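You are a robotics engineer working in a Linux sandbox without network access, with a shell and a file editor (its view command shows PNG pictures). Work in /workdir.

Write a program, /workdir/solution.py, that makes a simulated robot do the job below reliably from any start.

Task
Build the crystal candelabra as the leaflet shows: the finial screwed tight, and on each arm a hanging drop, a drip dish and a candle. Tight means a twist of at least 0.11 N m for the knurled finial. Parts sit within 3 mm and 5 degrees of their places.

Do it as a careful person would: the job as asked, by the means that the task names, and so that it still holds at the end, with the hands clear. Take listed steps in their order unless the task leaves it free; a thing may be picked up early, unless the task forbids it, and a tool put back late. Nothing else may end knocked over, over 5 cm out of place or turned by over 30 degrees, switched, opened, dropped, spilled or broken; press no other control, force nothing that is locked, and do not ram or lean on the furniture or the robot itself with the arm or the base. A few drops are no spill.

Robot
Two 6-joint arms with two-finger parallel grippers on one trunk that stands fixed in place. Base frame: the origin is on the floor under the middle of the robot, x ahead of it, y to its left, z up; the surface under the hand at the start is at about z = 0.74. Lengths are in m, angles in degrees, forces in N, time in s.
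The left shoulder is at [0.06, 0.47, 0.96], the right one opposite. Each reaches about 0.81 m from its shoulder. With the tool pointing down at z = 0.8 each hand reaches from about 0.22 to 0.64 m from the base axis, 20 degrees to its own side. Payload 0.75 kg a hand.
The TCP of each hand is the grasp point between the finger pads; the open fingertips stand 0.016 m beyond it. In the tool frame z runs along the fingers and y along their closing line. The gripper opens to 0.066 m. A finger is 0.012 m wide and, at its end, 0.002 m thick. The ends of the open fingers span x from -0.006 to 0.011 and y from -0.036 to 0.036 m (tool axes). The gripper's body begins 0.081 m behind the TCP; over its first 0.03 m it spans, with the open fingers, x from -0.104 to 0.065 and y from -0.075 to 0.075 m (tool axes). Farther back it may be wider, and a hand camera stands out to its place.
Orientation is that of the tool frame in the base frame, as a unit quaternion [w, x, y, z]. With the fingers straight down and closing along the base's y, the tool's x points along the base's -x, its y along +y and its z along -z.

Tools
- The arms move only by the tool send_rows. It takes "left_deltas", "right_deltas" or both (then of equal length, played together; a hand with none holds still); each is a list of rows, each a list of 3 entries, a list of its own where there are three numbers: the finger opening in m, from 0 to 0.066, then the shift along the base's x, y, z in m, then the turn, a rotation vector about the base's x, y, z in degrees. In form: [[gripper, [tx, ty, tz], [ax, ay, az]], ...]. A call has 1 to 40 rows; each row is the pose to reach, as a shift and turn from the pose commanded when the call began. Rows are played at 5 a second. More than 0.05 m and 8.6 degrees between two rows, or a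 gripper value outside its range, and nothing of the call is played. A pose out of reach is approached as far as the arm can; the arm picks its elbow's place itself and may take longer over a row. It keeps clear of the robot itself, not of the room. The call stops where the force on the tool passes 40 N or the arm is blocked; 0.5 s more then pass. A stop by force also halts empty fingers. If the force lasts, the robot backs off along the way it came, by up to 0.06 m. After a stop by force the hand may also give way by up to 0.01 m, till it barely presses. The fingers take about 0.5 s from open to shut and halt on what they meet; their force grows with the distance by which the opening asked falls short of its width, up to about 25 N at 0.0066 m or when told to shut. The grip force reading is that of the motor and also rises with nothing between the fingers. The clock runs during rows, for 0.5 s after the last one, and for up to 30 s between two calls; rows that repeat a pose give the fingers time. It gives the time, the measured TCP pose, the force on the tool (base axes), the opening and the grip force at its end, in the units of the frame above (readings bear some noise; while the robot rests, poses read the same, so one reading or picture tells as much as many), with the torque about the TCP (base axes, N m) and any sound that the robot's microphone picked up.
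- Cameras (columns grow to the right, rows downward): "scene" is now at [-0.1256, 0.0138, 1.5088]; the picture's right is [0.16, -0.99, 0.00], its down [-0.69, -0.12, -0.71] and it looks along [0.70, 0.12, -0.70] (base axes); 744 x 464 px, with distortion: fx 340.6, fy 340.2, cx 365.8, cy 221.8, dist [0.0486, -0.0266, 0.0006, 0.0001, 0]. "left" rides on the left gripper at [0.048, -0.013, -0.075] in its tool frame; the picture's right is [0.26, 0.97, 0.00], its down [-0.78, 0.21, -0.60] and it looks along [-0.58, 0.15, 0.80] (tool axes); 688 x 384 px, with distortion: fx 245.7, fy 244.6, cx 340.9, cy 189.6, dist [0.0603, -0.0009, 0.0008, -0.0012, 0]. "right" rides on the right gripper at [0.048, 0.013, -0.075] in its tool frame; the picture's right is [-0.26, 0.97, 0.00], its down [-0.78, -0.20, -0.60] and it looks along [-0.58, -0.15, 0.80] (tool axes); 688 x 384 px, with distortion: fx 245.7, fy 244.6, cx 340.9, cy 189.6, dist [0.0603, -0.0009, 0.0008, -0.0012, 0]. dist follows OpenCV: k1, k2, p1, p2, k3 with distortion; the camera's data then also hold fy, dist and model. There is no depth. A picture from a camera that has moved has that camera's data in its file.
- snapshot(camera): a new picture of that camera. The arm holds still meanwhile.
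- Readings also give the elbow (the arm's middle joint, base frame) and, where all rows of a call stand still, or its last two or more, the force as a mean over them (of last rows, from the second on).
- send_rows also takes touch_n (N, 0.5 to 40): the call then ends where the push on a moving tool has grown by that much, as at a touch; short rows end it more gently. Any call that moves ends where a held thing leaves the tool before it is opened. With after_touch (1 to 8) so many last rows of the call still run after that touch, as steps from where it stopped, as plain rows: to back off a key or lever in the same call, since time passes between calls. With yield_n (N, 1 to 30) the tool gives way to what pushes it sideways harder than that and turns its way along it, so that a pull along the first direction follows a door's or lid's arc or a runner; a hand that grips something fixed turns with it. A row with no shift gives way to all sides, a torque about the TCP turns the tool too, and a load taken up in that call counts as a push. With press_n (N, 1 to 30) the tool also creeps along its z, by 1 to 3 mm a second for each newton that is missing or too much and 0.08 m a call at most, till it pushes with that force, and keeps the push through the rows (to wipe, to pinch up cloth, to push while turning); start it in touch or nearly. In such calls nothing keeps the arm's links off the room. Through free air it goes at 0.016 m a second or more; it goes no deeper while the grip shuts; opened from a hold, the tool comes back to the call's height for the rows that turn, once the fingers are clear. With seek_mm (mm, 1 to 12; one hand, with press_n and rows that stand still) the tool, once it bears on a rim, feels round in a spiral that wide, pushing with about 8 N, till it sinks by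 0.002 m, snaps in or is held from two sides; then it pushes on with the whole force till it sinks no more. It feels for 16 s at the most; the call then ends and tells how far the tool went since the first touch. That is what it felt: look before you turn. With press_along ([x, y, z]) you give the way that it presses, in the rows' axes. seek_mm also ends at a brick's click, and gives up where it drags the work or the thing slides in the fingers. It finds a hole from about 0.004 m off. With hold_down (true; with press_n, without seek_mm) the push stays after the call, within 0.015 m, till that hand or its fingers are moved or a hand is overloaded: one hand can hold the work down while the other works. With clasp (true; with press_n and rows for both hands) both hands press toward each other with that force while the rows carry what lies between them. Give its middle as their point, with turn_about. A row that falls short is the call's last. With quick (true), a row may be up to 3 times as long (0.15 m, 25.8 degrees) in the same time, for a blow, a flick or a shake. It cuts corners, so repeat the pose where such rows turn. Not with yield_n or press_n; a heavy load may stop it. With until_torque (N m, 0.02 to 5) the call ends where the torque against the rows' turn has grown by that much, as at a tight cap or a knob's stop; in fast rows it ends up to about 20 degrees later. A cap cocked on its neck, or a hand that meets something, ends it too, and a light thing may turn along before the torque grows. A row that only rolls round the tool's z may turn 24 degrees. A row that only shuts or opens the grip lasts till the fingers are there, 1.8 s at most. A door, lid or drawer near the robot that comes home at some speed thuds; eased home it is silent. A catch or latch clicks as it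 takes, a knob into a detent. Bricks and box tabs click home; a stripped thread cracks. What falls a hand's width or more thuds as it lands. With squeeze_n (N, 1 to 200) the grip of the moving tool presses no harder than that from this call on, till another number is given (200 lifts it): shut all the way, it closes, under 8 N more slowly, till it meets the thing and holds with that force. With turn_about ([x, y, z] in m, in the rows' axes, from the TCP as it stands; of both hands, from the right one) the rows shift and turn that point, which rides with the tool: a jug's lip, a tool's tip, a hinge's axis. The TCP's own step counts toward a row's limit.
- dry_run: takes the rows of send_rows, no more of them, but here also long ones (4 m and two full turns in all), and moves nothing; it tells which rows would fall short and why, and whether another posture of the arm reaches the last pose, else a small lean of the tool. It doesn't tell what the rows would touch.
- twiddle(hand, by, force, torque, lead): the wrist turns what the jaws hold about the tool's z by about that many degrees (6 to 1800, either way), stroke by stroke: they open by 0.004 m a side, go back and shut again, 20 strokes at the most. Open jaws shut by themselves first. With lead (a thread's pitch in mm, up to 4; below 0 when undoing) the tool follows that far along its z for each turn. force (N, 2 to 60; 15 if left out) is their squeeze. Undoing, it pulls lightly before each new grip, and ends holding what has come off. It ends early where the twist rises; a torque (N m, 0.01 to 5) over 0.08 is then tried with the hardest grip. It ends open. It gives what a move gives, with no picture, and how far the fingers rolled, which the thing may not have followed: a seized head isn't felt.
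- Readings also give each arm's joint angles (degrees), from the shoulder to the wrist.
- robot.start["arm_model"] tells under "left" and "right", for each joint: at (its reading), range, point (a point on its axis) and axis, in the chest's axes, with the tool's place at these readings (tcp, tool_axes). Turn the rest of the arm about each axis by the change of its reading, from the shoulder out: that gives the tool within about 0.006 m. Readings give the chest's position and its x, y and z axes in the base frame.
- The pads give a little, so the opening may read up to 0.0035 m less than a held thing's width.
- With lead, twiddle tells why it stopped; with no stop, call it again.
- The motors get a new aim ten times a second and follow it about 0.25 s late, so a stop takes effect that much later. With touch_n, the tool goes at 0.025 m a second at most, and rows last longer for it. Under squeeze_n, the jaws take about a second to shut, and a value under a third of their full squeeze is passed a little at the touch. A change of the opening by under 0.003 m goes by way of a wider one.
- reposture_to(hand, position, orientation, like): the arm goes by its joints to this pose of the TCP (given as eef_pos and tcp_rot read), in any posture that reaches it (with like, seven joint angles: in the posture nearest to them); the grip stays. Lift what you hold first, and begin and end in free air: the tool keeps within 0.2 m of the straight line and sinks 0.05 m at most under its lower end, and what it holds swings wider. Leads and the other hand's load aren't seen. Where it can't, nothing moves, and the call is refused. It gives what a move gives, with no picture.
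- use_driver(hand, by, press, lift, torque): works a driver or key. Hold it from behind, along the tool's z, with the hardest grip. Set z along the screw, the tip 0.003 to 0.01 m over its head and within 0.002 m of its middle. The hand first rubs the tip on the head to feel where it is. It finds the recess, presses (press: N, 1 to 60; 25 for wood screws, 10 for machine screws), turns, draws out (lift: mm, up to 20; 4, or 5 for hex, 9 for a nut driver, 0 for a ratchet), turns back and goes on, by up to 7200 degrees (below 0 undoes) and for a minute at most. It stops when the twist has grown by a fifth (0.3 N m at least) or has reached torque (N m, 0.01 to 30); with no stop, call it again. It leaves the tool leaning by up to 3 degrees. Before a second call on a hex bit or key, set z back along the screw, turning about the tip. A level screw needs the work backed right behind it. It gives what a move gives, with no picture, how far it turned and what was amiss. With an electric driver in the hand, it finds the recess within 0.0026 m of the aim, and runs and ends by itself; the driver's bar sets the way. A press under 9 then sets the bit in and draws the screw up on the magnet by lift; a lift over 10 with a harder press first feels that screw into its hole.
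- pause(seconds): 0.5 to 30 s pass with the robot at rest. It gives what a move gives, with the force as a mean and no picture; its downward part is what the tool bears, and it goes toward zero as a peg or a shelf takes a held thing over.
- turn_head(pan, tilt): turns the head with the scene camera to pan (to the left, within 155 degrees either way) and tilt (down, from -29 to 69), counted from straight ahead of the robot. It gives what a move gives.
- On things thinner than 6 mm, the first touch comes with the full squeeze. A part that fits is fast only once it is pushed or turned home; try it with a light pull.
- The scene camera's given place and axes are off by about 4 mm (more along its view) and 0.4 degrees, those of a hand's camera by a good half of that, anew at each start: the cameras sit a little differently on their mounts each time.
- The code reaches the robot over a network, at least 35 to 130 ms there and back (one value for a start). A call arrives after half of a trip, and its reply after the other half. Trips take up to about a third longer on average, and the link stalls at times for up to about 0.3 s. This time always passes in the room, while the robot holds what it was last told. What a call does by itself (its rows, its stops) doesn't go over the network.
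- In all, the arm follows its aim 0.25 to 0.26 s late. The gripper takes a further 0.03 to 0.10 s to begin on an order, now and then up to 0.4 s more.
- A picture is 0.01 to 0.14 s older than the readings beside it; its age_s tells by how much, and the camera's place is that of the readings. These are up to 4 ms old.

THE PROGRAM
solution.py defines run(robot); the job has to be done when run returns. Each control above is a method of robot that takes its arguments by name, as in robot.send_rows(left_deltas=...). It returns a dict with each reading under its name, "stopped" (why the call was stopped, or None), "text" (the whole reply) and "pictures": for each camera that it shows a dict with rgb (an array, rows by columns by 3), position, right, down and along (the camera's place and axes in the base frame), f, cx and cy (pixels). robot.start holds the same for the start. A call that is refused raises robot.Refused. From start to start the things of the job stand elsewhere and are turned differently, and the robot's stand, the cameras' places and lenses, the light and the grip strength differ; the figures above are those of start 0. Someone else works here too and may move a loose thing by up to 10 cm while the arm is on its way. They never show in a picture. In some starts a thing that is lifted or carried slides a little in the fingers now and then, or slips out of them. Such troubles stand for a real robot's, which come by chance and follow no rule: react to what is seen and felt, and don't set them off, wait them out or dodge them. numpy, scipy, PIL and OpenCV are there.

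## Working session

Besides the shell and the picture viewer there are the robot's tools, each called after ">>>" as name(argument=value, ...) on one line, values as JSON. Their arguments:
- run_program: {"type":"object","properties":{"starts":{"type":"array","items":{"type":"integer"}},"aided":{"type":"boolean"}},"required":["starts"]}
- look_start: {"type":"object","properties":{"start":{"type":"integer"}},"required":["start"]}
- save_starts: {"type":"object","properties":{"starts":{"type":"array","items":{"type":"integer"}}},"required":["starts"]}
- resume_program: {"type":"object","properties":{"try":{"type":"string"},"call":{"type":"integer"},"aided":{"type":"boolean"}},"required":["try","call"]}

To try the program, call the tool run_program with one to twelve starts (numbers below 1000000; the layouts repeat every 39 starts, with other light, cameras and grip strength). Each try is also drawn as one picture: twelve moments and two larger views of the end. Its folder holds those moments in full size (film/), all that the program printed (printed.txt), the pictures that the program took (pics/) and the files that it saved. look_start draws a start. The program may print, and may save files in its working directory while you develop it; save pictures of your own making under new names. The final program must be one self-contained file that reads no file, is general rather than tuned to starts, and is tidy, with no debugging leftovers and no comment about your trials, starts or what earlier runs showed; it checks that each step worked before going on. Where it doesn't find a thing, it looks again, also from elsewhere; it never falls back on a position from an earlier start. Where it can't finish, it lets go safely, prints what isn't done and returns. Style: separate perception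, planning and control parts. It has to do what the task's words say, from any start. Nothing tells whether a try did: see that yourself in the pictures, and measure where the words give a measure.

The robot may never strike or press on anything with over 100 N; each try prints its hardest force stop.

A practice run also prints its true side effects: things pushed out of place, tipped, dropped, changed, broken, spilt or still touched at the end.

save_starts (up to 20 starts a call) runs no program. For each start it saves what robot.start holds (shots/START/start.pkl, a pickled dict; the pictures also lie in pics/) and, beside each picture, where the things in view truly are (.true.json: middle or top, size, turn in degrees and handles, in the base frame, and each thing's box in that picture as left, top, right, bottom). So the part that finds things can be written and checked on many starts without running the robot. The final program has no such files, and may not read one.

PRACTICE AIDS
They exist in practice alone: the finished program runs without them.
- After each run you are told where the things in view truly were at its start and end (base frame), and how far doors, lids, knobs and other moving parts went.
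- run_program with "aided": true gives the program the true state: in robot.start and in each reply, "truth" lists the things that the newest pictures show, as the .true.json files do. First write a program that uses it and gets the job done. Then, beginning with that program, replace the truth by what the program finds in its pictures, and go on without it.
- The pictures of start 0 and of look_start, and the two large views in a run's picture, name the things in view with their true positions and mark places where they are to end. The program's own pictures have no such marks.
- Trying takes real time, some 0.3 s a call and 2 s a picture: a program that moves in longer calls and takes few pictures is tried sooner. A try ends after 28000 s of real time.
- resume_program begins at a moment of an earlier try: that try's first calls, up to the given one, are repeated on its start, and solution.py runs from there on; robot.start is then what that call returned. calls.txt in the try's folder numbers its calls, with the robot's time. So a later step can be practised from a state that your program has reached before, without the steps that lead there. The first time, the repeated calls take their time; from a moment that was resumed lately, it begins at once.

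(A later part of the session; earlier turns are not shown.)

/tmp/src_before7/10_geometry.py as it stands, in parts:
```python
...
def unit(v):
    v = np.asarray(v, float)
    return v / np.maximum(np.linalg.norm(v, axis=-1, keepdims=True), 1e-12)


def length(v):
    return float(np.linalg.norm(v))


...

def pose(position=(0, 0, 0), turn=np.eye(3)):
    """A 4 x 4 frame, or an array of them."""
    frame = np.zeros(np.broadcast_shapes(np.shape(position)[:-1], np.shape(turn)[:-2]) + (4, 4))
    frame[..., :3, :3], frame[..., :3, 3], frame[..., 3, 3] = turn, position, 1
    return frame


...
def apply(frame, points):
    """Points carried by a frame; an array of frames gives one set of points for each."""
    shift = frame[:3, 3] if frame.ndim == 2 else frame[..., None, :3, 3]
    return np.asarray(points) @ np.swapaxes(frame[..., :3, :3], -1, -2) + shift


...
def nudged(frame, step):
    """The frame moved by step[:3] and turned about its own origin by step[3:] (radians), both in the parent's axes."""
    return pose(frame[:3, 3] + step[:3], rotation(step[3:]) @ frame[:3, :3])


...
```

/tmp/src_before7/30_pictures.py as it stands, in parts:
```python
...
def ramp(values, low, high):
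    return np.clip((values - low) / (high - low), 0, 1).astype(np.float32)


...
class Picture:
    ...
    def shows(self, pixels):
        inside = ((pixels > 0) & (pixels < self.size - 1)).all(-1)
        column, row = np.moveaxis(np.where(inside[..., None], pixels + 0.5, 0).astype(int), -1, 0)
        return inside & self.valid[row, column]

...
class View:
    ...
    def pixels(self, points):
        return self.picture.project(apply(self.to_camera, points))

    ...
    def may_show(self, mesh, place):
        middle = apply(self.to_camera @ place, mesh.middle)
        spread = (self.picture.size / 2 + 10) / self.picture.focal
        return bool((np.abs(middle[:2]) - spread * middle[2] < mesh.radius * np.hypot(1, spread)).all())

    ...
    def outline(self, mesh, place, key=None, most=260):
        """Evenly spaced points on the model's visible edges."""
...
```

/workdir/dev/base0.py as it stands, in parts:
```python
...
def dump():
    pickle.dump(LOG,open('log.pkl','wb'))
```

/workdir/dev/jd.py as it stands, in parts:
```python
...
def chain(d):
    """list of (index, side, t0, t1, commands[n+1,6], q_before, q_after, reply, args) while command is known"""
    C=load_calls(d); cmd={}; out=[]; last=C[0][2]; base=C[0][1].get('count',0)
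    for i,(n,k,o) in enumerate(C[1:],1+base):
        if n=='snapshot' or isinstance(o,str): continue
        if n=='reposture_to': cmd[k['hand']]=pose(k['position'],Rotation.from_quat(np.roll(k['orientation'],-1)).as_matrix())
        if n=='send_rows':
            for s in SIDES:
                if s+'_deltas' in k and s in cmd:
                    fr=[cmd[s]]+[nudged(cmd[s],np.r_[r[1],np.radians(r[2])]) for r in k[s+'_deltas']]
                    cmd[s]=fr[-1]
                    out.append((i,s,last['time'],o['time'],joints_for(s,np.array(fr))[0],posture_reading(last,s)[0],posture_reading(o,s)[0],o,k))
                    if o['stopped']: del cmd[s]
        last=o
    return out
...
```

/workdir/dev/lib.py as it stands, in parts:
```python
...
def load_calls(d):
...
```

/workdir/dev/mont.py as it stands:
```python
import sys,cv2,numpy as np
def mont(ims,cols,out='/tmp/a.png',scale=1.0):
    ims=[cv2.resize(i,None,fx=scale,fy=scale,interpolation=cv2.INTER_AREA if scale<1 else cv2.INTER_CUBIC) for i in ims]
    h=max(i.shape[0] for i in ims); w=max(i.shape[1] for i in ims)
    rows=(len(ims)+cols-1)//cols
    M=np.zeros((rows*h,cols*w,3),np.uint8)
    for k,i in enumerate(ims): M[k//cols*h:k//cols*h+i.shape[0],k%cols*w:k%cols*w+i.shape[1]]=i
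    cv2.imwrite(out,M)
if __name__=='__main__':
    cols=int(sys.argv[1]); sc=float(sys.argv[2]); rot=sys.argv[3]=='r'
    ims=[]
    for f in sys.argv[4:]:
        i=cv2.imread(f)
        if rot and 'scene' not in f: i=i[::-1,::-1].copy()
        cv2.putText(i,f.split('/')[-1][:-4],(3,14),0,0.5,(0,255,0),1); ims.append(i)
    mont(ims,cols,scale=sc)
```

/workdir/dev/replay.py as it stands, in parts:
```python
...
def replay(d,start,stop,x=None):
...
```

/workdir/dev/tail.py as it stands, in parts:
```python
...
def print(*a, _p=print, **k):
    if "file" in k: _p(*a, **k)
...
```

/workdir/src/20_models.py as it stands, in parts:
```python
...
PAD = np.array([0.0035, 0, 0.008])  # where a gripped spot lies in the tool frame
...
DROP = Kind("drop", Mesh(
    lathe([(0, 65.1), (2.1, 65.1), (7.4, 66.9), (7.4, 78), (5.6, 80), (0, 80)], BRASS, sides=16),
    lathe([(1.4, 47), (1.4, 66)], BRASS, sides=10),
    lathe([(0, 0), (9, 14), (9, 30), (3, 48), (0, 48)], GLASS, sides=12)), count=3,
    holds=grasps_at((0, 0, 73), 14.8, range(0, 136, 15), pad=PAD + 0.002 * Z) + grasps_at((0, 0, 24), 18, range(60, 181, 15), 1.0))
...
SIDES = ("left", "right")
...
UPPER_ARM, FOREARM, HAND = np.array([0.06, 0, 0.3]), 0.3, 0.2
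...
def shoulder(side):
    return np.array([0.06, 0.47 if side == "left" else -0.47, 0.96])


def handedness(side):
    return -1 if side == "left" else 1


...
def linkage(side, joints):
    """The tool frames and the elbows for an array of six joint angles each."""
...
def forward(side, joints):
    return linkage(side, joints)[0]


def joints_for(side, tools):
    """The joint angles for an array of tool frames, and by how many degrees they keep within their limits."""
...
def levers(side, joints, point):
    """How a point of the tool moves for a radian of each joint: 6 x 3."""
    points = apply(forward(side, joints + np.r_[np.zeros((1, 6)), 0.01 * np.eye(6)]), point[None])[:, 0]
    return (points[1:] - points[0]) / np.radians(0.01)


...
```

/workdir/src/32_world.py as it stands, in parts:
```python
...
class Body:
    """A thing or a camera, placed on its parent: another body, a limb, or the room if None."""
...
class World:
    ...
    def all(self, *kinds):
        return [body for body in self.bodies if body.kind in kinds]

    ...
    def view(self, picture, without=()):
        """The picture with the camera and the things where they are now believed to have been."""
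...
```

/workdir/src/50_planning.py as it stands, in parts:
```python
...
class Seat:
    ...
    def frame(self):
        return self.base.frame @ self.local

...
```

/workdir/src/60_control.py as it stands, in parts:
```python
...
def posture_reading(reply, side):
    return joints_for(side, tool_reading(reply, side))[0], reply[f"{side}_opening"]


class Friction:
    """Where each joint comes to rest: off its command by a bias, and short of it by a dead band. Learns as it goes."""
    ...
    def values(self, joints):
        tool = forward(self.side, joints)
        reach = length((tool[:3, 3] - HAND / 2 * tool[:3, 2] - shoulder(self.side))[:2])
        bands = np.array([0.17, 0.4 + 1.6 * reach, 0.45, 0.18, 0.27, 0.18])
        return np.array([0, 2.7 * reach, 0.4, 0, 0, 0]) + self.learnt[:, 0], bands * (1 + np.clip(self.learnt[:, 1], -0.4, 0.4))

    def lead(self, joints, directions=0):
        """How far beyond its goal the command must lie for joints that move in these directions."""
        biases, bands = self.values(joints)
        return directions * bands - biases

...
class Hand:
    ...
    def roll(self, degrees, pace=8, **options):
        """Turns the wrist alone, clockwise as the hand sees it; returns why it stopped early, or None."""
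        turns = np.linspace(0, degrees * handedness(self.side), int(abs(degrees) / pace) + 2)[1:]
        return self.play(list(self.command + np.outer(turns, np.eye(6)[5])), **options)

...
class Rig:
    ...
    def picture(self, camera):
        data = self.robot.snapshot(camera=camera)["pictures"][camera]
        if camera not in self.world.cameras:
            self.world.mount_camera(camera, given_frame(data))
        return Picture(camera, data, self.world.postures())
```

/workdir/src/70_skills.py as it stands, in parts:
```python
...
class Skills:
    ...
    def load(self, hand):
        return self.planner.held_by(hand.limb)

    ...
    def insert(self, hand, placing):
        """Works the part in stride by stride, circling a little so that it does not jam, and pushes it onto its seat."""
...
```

```bash
cd /workdir; export OMP_NUM_THREADS=1 OPENBLAS_NUM_THREADS=1
cat dev/jd.py | head -30; grep -n "STRETCHED\|JOINT_LOW\|def joint_room" -A1 src/10_geometry.py | head -30; python - <<'E'
import sys; sys.path.insert(0,'dev')
from lib import *
C=load_calls('022_start16')
for i in (483,485,487,489,490): print(i,C[i][2]['text'][:260].replace('\n',' | '))
cmd=None
for i,(n,k,o) in enumerate(C):
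    if isinstance(o,str): continue
    if n=='reposture_to' and k['hand']=='right': cmd=pose(k['position'],Rotation.from_quat(np.roll(k['orientation'],-1)).as_matrix()); last=i
    if n=='send_rows' and 'right_deltas' in k:
        rows=k['right_deltas']; fr=[nudged(cmd,np.r_[r[1],np.radians(r[2])]) for r in rows]; cmd=fr[-1]
        if 470<i<500:
            q=joints_for('right',np.array(fr))[0]; m=posture_reading(o,'right')[0]
            print(i,last,'cmd',q[-1].round(1),'minq3',q[:,2].min().round(1),'meas-cmd',(m-q[-1]).round(2), np.round(o['right_joint angles'],0))
E
```

```text
from lib import *
def chain(d):
    """list of (index, side, t0, t1, commands[n+1,6], q_before, q_after, reply, args) while command is known"""
    C=load_calls(d); cmd={}; out=[]; last=C[0][2]; base=C[0][1].get('count',0)
    for i,(n,k,o) in enumerate(C[1:],1+base):
        if n=='snapshot' or isinstance(o,str): continue
        if n=='reposture_to': cmd[k['hand']]=pose(k['position'],Rotation.from_quat(np.roll(k['orientation'],-1)).as_matrix())
        if n=='send_rows':
            for s in SIDES:
                if s+'_deltas' in k and s in cmd:
                    fr=[cmd[s]]+[nudged(cmd[s],np.r_[r[1],np.radians(r[2])]) for r in k[s+'_deltas']]
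                    cmd[s]=fr[-1]
                    out.append((i,s,last['time'],o['time'],joints_for(s,np.array(fr))[0],posture_reading(last,s)[0],posture_reading(o,s)[0],o,k))
                    if o['stopped']: del cmd[s]
        last=o
    return out
if __name__=='__main__':
    for i,s,t0,t1,c,q0,q1,o,k in chain(sys.argv[1]):
        if int(sys.argv[2])<=i<=int(sys.argv[3]):
            print(i,s[0],len(c)-1,'%.1f'%(t1-t0),'dq',(q1-q0).round(2),'peak-q1',(c[-2]-q1).round(2),'end-q1',(c[-1]-q1).round(2))
483 time: 1200.2 | left_eef_pos: [0.2585, 0.4791, 1.1024] | left_tcp_rot: [0.09, -0.088, 0.992, 0.006] | left_wrist_force: [0.5, -0.2, 0.9] | left_torque: [-0.02, 0.03, 0.0] | left_opening: 0.0661 | left_grasp_force: 0.1 | left_joint angles: [-1.3, -36.5, 0.0, 114.5, -1.4, 91.7
485 time: 1202.2 | left_eef_pos: [0.2585, 0.4791, 1.1024] | left_tcp_rot: [0.09, -0.088, 0.992, 0.006] | left_wrist_force: [0.2, -0.2, 0.4] | left_torque: [-0.06, -0.02, -0.01] | left_opening: 0.0661 | left_grasp_force: 0.0 | left_joint angles: [-1.3, -36.5, 0.0, 114.5, -1.4, 9
487 time: 1210.7 | left_eef_pos: [0.2585, 0.4791, 1.1024] | left_tcp_rot: [0.09, -0.088, 0.992, 0.006] | left_wrist_force: [0.4, 0.0, 0.4] | left_torque: [0.01, -0.02, 0.01] | left_opening: 0.0661 | left_grasp_force: 0.1 | left_joint angles: [-1.3, -36.5, 0.0, 114.5, -1.4, 91.7
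489 time: 1212.5 | left_eef_pos: [0.2585, 0.4792, 1.1024] | left_tcp_rot: [0.09, -0.088, 0.992, 0.006] | left_wrist_force: [0.5, 0.1, 0.1] | left_torque: [-0.01, -0.03, 0.06] | left_opening: 0.0661 | left_grasp_force: 0.0 | left_joint angles: [-1.3, -36.5, 0.0, 114.5, -1.4, 91.
490 time: 1214.5 | left_eef_pos: [0.2585, 0.4792, 1.1024] | left_tcp_rot: [0.09, -0.088, 0.992, 0.006] | left_wrist_force: [0.0, -0.1, 0.2] | left_torque: [0.0, 0.0, 0.01] | left_opening: 0.0661 | left_grasp_force: 0.0 | left_joint angles: [-1.3, -36.5, 0.0, 114.5, -1.4, 91.7, Traceback (most recent call last):
  File "<stdin>", line 10, in <module>
  File "/workdir/src/10_geometry.py", line 57, in nudged
    return pose(frame[:3, 3] + step[:3], rotation(step[3:]) @ frame[:3, :3])
                ~~~~~^^^^^^^
TypeError: 'NoneType' object is not subscriptable
```

```bash
cd /workdir/dev; export OMP_NUM_THREADS=1 OPENBLAS_NUM_THREADS=1; sed -n '/^# Kinem/,$p;/^SIDES/,$p' ../src/10_geometry.py | awk '!s[$0]++' | grep -n "STRETCHED\|JOINT_\|room" | head; python - <<'E'
from jd import *
for i,s,t0,t1,c,q0,q1,o,k in chain('022_start16'):
    if 478<i<500 and s=='right': print(i,len(c)-1,'%.1f'%(t1-t0),'cmd',c[-1].round(1),'minq3',c[:,2].min().round(1),'meas-cmd',(q1-c[-1]).round(2), 'peak',(q1-c[-2]).round(2)[1:3])
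import re
print(o['text'][-300:])
E
```

```text
479 5 1.5 cmd [18.6 40.8 87.6  1.  67.6  4.3] minq3 87.3 meas-cmd [0.13 1.31 0.16 0.16 0.01 0.3 ] peak [0.32 0.43]
480 2 1.7 cmd [18.6 40.8 87.6  1.  67.6  4.3] minq3 87.6 meas-cmd [ 0.12  1.27  0.25  0.01 -0.16  0.38] peak [1.27 0.25]
481 13 3.2 cmd [18.6 34.9 87.3  0.9 73.7  4.5] minq3 87.0 meas-cmd [ 0.24  1.59  0.19 -0.21 -0.    0.43] peak [2.58 0.46]
483 27 6.9 cmd [ 56.3  53.7  23.8   6.6  87.1 157.2] minq3 23.5 meas-cmd [-0.01  2.7  -2.64  0.02  1.48  0.28] peak [ 1.49 -2.37]
485 6 2.0 cmd [ 56.4  52.1  27.1   6.5  85.  156.7] minq3 21.4 meas-cmd [ 0.01  2.2   0.44 -0.06 -0.3   0.12] peak [3.33 0.17]
487 38 8.5 cmd [ 56.2  50.8  29.8   6.9  83.2 155.7] minq3 26.2 meas-cmd [ 0.24  1.73  0.42 -0.25  0.01  0.43] peak [1.73 0.42]
489 5 1.8 cmd [ 56.4  50.6  28.1   6.7  84.9 156.1] minq3 27.8 meas-cmd [ 0.09  2.29 -0.24 -0.21  0.28  0.63] peak [1.35 0.03]
490 6 2.0 cmd [ 56.5  51.8  28.    6.5  84.2 156.2] minq3 27.8 meas-cmd [ 0.06  1.46 -1.04 -0.01  1.02  0.3 ] peak [ 0.52 -1.31]
492 38 8.5 cmd [ 56.4  50.6  30.4   6.5  82.7 156.1] minq3 26.9 meas-cmd [ 0.32  2.54  0.21 -0.35  0.12  0.8 ] peak [2.54 0.21]
494 5 1.8 cmd [ 56.6  51.1  28.5   6.1  84.3 156.8] minq3 28.3 meas-cmd [ 0.07  2.37 -1.27 -0.14  0.97  0.46] peak [ 1.44 -1.  ]
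495 6 1.8 cmd [ 56.4  51.6  28.2   6.5  84.1 155.9] minq3 27.2 meas-cmd [ 0.03  2.11 -1.02 -0.12  0.89  0.19] peak [ 1.17 -1.29]
497 38 8.4 cmd [ 56.3  51.4  28.8   6.7  83.5 155.8] minq3 24.5 meas-cmd [ 0.23  1.93  0.85 -0.19 -0.31  0.6 ] peak [1.93 0.85]
499 5 2.0 cmd [ 56.4  51.3  27.5   6.4  84.8 156.3] minq3 27.3 meas-cmd [ 0.09  2.14  0.49 -0.03 -0.1   0.49] peak [1.21 0.76]
.0
right_joint angles: [-1.1, -36.7, 0.0, 114.7, -1.2, 91.9, 9.0]
right_elbow: [-0.0695, -0.4694, 1.2372]
left joints allow a turn about the tool's z of: [180.0, -160.0]
chest position: [0.0001, -0.0, 0.9599]
chest axes: [[1.0, 0.0, 0.0], [0.0, 1.0, 0.0], [0.0, 0.0, 1.0]]
head pan, tilt: [7.0, 45.1]
```

```bash
cd /workdir/dev; export OMP_NUM_THREADS=1 OPENBLAS_NUM_THREADS=1; grep -rn "^STRETCHED\|STRETCHED =\|^JOINT_" ../src/ | cut -c1-200; cat > /tmp/fr.py <<'E'
import sys; sys.path.insert(0,'/workdir/dev')
from jd import *
# samples: free moves ending with [peak, peak, peak, centre]
D=[]
for d in sorted(glob.glob('/workdir/runs/022_*')):
    d=d.split('/')[-1]; S={s:[] for s in SIDES}
    for i,s,t0,t1,c,q0,q1,o,k in chain(d):
        if len(c)>=6 and np.abs(c[-2]-c[-4]).max()<1e-4 and np.abs(c[-1]-c[-2]).max()>1e-3 and not o['stopped']:
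            S[s].append((i,q0,q1,c[-2],np.sign((c[-2]-c[-1]).round(3)),o[s+'_opening']))
    D+= [(d,s,S[s]) for s in SIDES]
pickle.dump(D,open('/tmp/fr.pkl','wb'))
E
python /tmp/fr.py; cat > /tmp/fr2.py <<'E'
import sys; sys.path.insert(0,'/workdir/dev')
from lib import *
D=pickle.load(open('/tmp/fr.pkl','rb'))
def score(name,learn):
    E=[]
    for d,s,S in D:
        f=Friction(s)
        for i,q0,q1,peak,way,op in S:
            pred=peak-f.lead(q1,way); mv=way*(q1-q0)>0.05
            if mv[1]: E.append((q1[2],length((forward(s,np.where(mv,pred,q1))-forward(s,q1))[:3,3])*1e3))
            learn(f,q1,way*mv,peak-q1,np.abs(q1-q0).max())
    E=np.array(E); print(name.ljust(10),*[f'{a}-{b}: n{m.sum()} {np.median(E[m,1]):.1f}/{np.percentile(E[m,1],90):.1f}/{np.percentile(E[m,1],98):.1f}' for a,b in ((0,35),(35,50),(50,80),(80,180)) for m in [(E[:,0]>a)&(E[:,0]<=b)]],sep=' | ')
def make(lo,hi,clip,q=(0.2,0.05),r=0.07,base=0.02,proj=True):
    def learn(self,joints,directions,leads,travel):
        surprises,bands=leads-self.lead(joints,directions),self.values(joints)[1]
        w=1-ramp(joints[2],lo,hi)
        if proj: surprises=surprises+w*surprises[2]*np.array([0,.5,-1,0,.5,0])
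        for j,band in enumerate(bands):
            self.covariance[j]+=np.diag([q[0]*band,q[1]])**2*(base+min(travel/30,2))
            if directions[j] and abs(surprises[j])<0.5+band:
                row=np.array([-1,directions[j]*band]); gain=self.covariance[j]@row/(row@self.covariance[j]@row+(r+0.3*w*(j in (1,2,4)))**2)
                self.learnt[j]+=gain*surprises[j]; self.covariance[j]-=np.outer(gain,row@self.covariance[j])
        if clip: self.learnt=np.clip(self.learnt,[-clip,-.4],[clip,.4])
    return learn
score('now',Friction.learn); score('none',lambda *a:0)
score('clip',make(0,1,.6)); score('proj',make(30,50,.6)); score('noproj',make(30,50,.6,proj=False)); score('slow',make(30,50,.6,(0.07,0.02))); score('slower',make(30,50,.6,(0.03,0.01),0.1));score('slow2',make(30,50,.6,(0.1,0.02),0.12,0.1))
E
python /tmp/fr2.py
```

```text
../src/20_models.py:261:JOINT_LOW = np.array([-120, -100, 17, -170, 22, -170])
../src/20_models.py:262:JOINT_HIGH = np.array([120, 66, 160, 170, 115, 170])
../src/20_models.py:264:STRETCHED = 17  # the elbow reads about 11 degrees when the arm is straight
now        | 0-35: n54 3.7/9.5/11.9 | 35-50: n179 2.6/5.6/8.1 | 50-80: n589 2.0/4.1/6.2 | 80-180: n1059 1.7/3.5/5.2
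none       | 0-35: n54 3.2/7.6/11.0 | 35-50: n179 2.1/4.5/5.9 | 50-80: n589 1.9/4.0/5.9 | 80-180: n1059 1.7/3.1/4.4
clip       | 0-35: n54 3.6/9.3/11.3 | 35-50: n179 2.5/5.4/7.4 | 50-80: n589 2.0/4.2/6.1 | 80-180: n1059 1.7/3.4/5.2
proj       | 0-35: n54 2.7/8.9/10.0 | 35-50: n179 2.5/4.7/6.8 | 50-80: n589 2.0/4.2/6.2 | 80-180: n1059 1.7/3.4/5.2
noproj     | 0-35: n54 3.6/9.0/10.2 | 35-50: n179 2.5/4.9/7.0 | 50-80: n589 2.0/4.1/6.2 | 80-180: n1059 1.7/3.4/5.2
slow       | 0-35: n54 2.8/8.4/10.0 | 35-50: n179 2.4/4.5/5.8 | 50-80: n589 1.8/3.7/5.8 | 80-180: n1059 1.6/3.1/4.6
slower     | 0-35: n54 2.5/8.2/9.7 | 35-50: n179 2.2/4.2/5.6 | 50-80: n589 1.8/3.6/5.5 | 80-180: n1059 1.6/2.8/4.5
slow2      | 0-35: n54 2.9/8.6/9.7 | 35-50: n179 2.3/4.4/5.4 | 50-80: n589 1.9/3.6/5.8 | 80-180: n1059 1.6/3.0/4.3
```

```bash
cd /workdir/dev; export OMP_NUM_THREADS=1 OPENBLAS_NUM_THREADS=1; cat > /tmp/fr3.py <<'E'
import sys; sys.path.insert(0,'/workdir/dev')
from lib import *
D=pickle.load(open('/tmp/fr.pkl','rb'))
rows=[]
for g,(d,s,S) in enumerate(D):
    f=Friction(s)
    for i,q0,q1,peak,way,op in S:
        if q1[2]<45: continue
        T=forward(s,q1); el=linkage(s,q1)[1]; sh=shoulder(s); out=unit((el-sh)*[1,1,0]+ (T[:3,3]-HAND*T[:3,2]-sh)*[1,1,0]*3)
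        wr=T[:3,3]-HAND*T[:3,2]
        rows.append((g,q0,q1,peak-q1,way,[(el-sh)@out,(wr-el)@out,(T[:3,3]-wr)@out,T[:3,0]@out],f.lead(q1,way),handedness(s),levers(s,q1,PAD)))
g=np.array([r[0] for r in rows]); q0,q1,y,way,F,old,hd,LV=[np.array([r[k] for r in rows]) for k in range(1,9)]
def rob(A,b):
    w=np.ones(len(b))
    for _ in range(20):
        x=np.linalg.lstsq(A*w[:,None],b*w,rcond=None)[0]; e=b-A@x; s=1.48*np.median(np.abs(e)); w=1/np.sqrt(1+(e/(2*s))**2)
    return x,e,s
np.set_printoptions(precision=2,suppress=True)
for j in range(6):
    tr=way[:,j]*(q1-q0)[:,j]; m=tr>0.05; w=way[m,j]; b=y[m,j]; f=F[m]
    G=LV[m,j,2] # vertical lever of joint
    A=np.c_[np.ones(m.sum()),G,f,w,w*np.abs(G),w[:,None]*f[:,:3],w*np.exp(-tr[m]/1.0),w*(tr[m]>8)]
    x,e,s=rob(A,b); oh=np.eye(len(D))[g[m]]
    x2,e2,s2=rob(np.c_[A,oh,oh*w[:,None]],b); 
    print(j,m.sum(),'old %.2f new %.2f perrun %.2f'%(1.48*np.median(np.abs(b-old[m,j])),s,s2),'sd bias %.2f band %.2f'%(x2[-48:-24].std(),x2[-24:].std()),x)
E
python /tmp/fr3.py; sed -n '/^def levers/,/^def finger_sec/p' ../src/20_models.py
```

```text
0 1537 old 0.13 new 0.12 perrun 0.11 sd bias 0.06 band 0.04 [ 0.03  0.   -0.15 -0.01 -0.04  0.    0.22 -0.    0.01 -0.3   0.   -0.02  0.03]
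1 1757 old 0.26 new 0.20 perrun 0.18 sd bias 0.08 band 0.07 [ -0.15 955.79 952.33 953.81 993.09   3.37   0.58  -8.4   10.36   9.1    9.18  -0.14  -0.02]
2 1814 old 0.26 new 0.22 perrun 0.21 sd bias 0.09 band 0.05 [  -0.11 1603.05   -0.07 1601.98 1666.93    5.62    0.6    -1.97   -0.29    1.23    2.28   -0.03    0.02]
3 1731 old 0.23 new 0.15 perrun 0.14 sd bias 0.04 band 0.04 [ 0.01  2.29 -0.09  0.05 -0.13  0.01  0.24  0.47 -0.06 -0.35  0.14 -0.03  0.02]
4 1773 old 0.23 new 0.18 perrun 0.18 sd bias 0.04 band 0.04 [-0.13  1.47 -0.1   0.51  0.34  0.01  0.34 -0.06 -0.11 -0.5   0.15 -0.05 -0.  ]
5 1772 old 0.21 new 0.21 perrun 0.19 sd bias 0.11 band 0.03 [ -0.02 -27.45  -0.02   0.1   -0.31   0.01   0.3    4.31  -0.09  -0.58   0.09  -0.     0.04]
def levers(side, joints, point):
    """How a point of the tool moves for a radian of each joint: 6 x 3."""
    points = apply(forward(side, joints + np.r_[np.zeros((1, 6)), 0.01 * np.eye(6)]), point[None])[:, 0]
    return (points[1:] - points[0]) / np.radians(0.01)


def strain(side, joints, point, force):
    """By how many degrees the joints must be led on for a point of the tool to push with this force."""
    return np.degrees(levers(side, joints, point) @ force / STIFFNESS)


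def finger_section(z):
```

```bash
cd /workdir/dev; export OMP_NUM_THREADS=1 OPENBLAS_NUM_THREADS=1; cat >> /tmp/fr3.py <<'E'
print()
R=F[:,:3].sum(1)-F[:,2]/2
for j,name,feat in [(0,'c',[]),(0,'hd',[hd]),(1,'R',[R]),(1,'3',[F[:,0],F[:,1],F[:,2]]),(1,'G',[LV[:,1,2]]),(2,'c',[]),(2,'G',[LV[:,2,2]]),(2,'2',[F[:,1],F[:,2]]),(3,'c',[]),(3,'G',[LV[:,3,2]]),(4,'c',[]),(4,'G',[LV[:,4,2]]),(5,'c',[]),(5,'hd',[hd])]:
    tr=way[:,j]*(q1-q0)[:,j]; m=tr>0.05; w=way[m,j]; b=y[m,j]; f=np.array(feat).reshape(-1,len(m)).T[m]
    x,e,s=rob(np.c_[np.ones(m.sum()),f,w,w[:,None]*np.abs(f[:,:0 if name=='hd' else 9])],b)
    print(j,name,'%.3f'%s,x, 'by travel',[round(float(np.median((e*w)[(tr[m]>a)&(tr[m]<c)])),2) for a,c in ((0,.3),(.3,1),(1,4),(4,15),(15,400))],'notmoved',round((tr[way[:,j]!=0]<=0.05).mean(),2))
E
python /tmp/fr3.py | tail -14
```

```text
0 c 0.125 [-0.    0.14] by travel [-0.03, -0.01, 0.01, 0.0, 0.02] notmoved 0.15
0 hd 0.125 [-0.    0.    0.14] by travel [-0.03, -0.01, 0.01, 0.01, 0.02] notmoved 0.15
1 R 0.225 [ 0.19 -3.27  0.25  1.83] by travel [-0.08, -0.02, 0.01, 0.05, -0.01] notmoved 0.12
1 3 0.227 [-0.09 -4.1  -1.76 -0.63  0.59  2.3   0.24  0.21] by travel [-0.06, -0.0, 0.03, 0.04, -0.03] notmoved 0.12
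1 G 0.253 [0.09 2.96 0.23 1.8 ] by travel [-0.1, -0.01, 0.03, 0.06, -0.02] notmoved 0.12
2 c 0.236 [-0.35  0.38] by travel [-0.02, -0.05, 0.01, 0.0, 0.06] notmoved 0.09
2 G 0.234 [-0.18  0.64  0.39 -0.06] by travel [-0.02, -0.05, -0.0, 0.01, 0.06] notmoved 0.09
2 2 0.226 [-0.05 -1.15 -0.24  0.47 -0.39  0.1 ] by travel [-0.02, -0.05, -0.01, 0.02, 0.06] notmoved 0.09
3 c 0.225 [0.03 0.2 ] by travel [-0.08, -0.07, 0.02, 0.01, 0.1] notmoved 0.12
3 G 0.147 [0.   2.33 0.13 0.57] by travel [-0.01, -0.03, 0.02, 0.02, 0.02] notmoved 0.12
4 c 0.207 [0.01 0.19] by travel [-0.01, -0.06, -0.02, 0.0, 0.03] notmoved 0.11
4 G 0.187 [-0.    1.09  0.18  0.05] by travel [-0.02, -0.06, -0.01, 0.01, 0.02] notmoved 0.11
5 c 0.213 [-0.01  0.15] by travel [-0.01, -0.04, -0.01, -0.01, 0.02] notmoved 0.1
5 hd 0.207 [-0.03 -0.03  0.15] by travel [-0.01, -0.04, -0.01, -0.0, 0.02] notmoved 0.1
```

```bash
cd /workdir; export OMP_NUM_THREADS=1 OPENBLAS_NUM_THREADS=1
cat > /tmp/t3.py <<'E'
import sys; sys.argv=['x']
exec(open('/workdir/dev/replay.py').read().replace("__name__=='__main__'","0"))
_LOG=open('/dev/null','w')
CR=[]
def HOOK(w,p):
    v=w.view(p)
    for b in w.all(DROP):
        if p.camera=='scene' or not v.may_show(DROP.mesh,b.frame): continue
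        s=b.middle-v.frame[:3,3]; o=v.outline(DROP.mesh,b.frame,b,300)
        ends=v.pixels(apply(b.frame,np.array([0*Z,.08*Z])))
        if length(s)<0.16 and abs(unit(s)@b.frame[:3,2])<0.6 and v.picture.shows(ends).all() and len(o)>60:
            c=ends.mean(0); d=ends[1]-ends[0]; k=330/length(d); a=np.degrees(np.arctan2(d[1],d[0]))+90
            M=cv2.getRotationMatrix2D(tuple(c),a,k); M[:,2]+=(90,200)-c
            im=cv2.warpAffine(p.rgb[...,::-1],M,(180,400),flags=cv2.INTER_CUBIC); im2=im.copy()
            for u in o.pixels: cv2.circle(im2,tuple(int(x) for x in M@np.r_[u,1]),1,(0,160,0),-1)
            CR.append((length(s),np.r_[im,im2]))
for d,a,b in (('022_start3',342,387),('022_start19',402,449),('022_start33',544,544),('022_start13',241,400)):
    c=[int(f.split('/')[-1][:-4]) for f in glob.glob(f'/workdir/runs/{d}/ck/[0-9]*.pkl')]; a=min(c,key=lambda x:abs(x-a+(20 if a==544 else 0)))
    try: replay(d,a,b)
    except Exception as e: pass
CR.sort(key=lambda c:c[0]); cv2.imwrite('/tmp/a.png',np.hstack([c[1] for c in CR[:27:3]])); sys.stdout.write(str(len(CR)))
E
python /tmp/t3.py
```

```text
27
```

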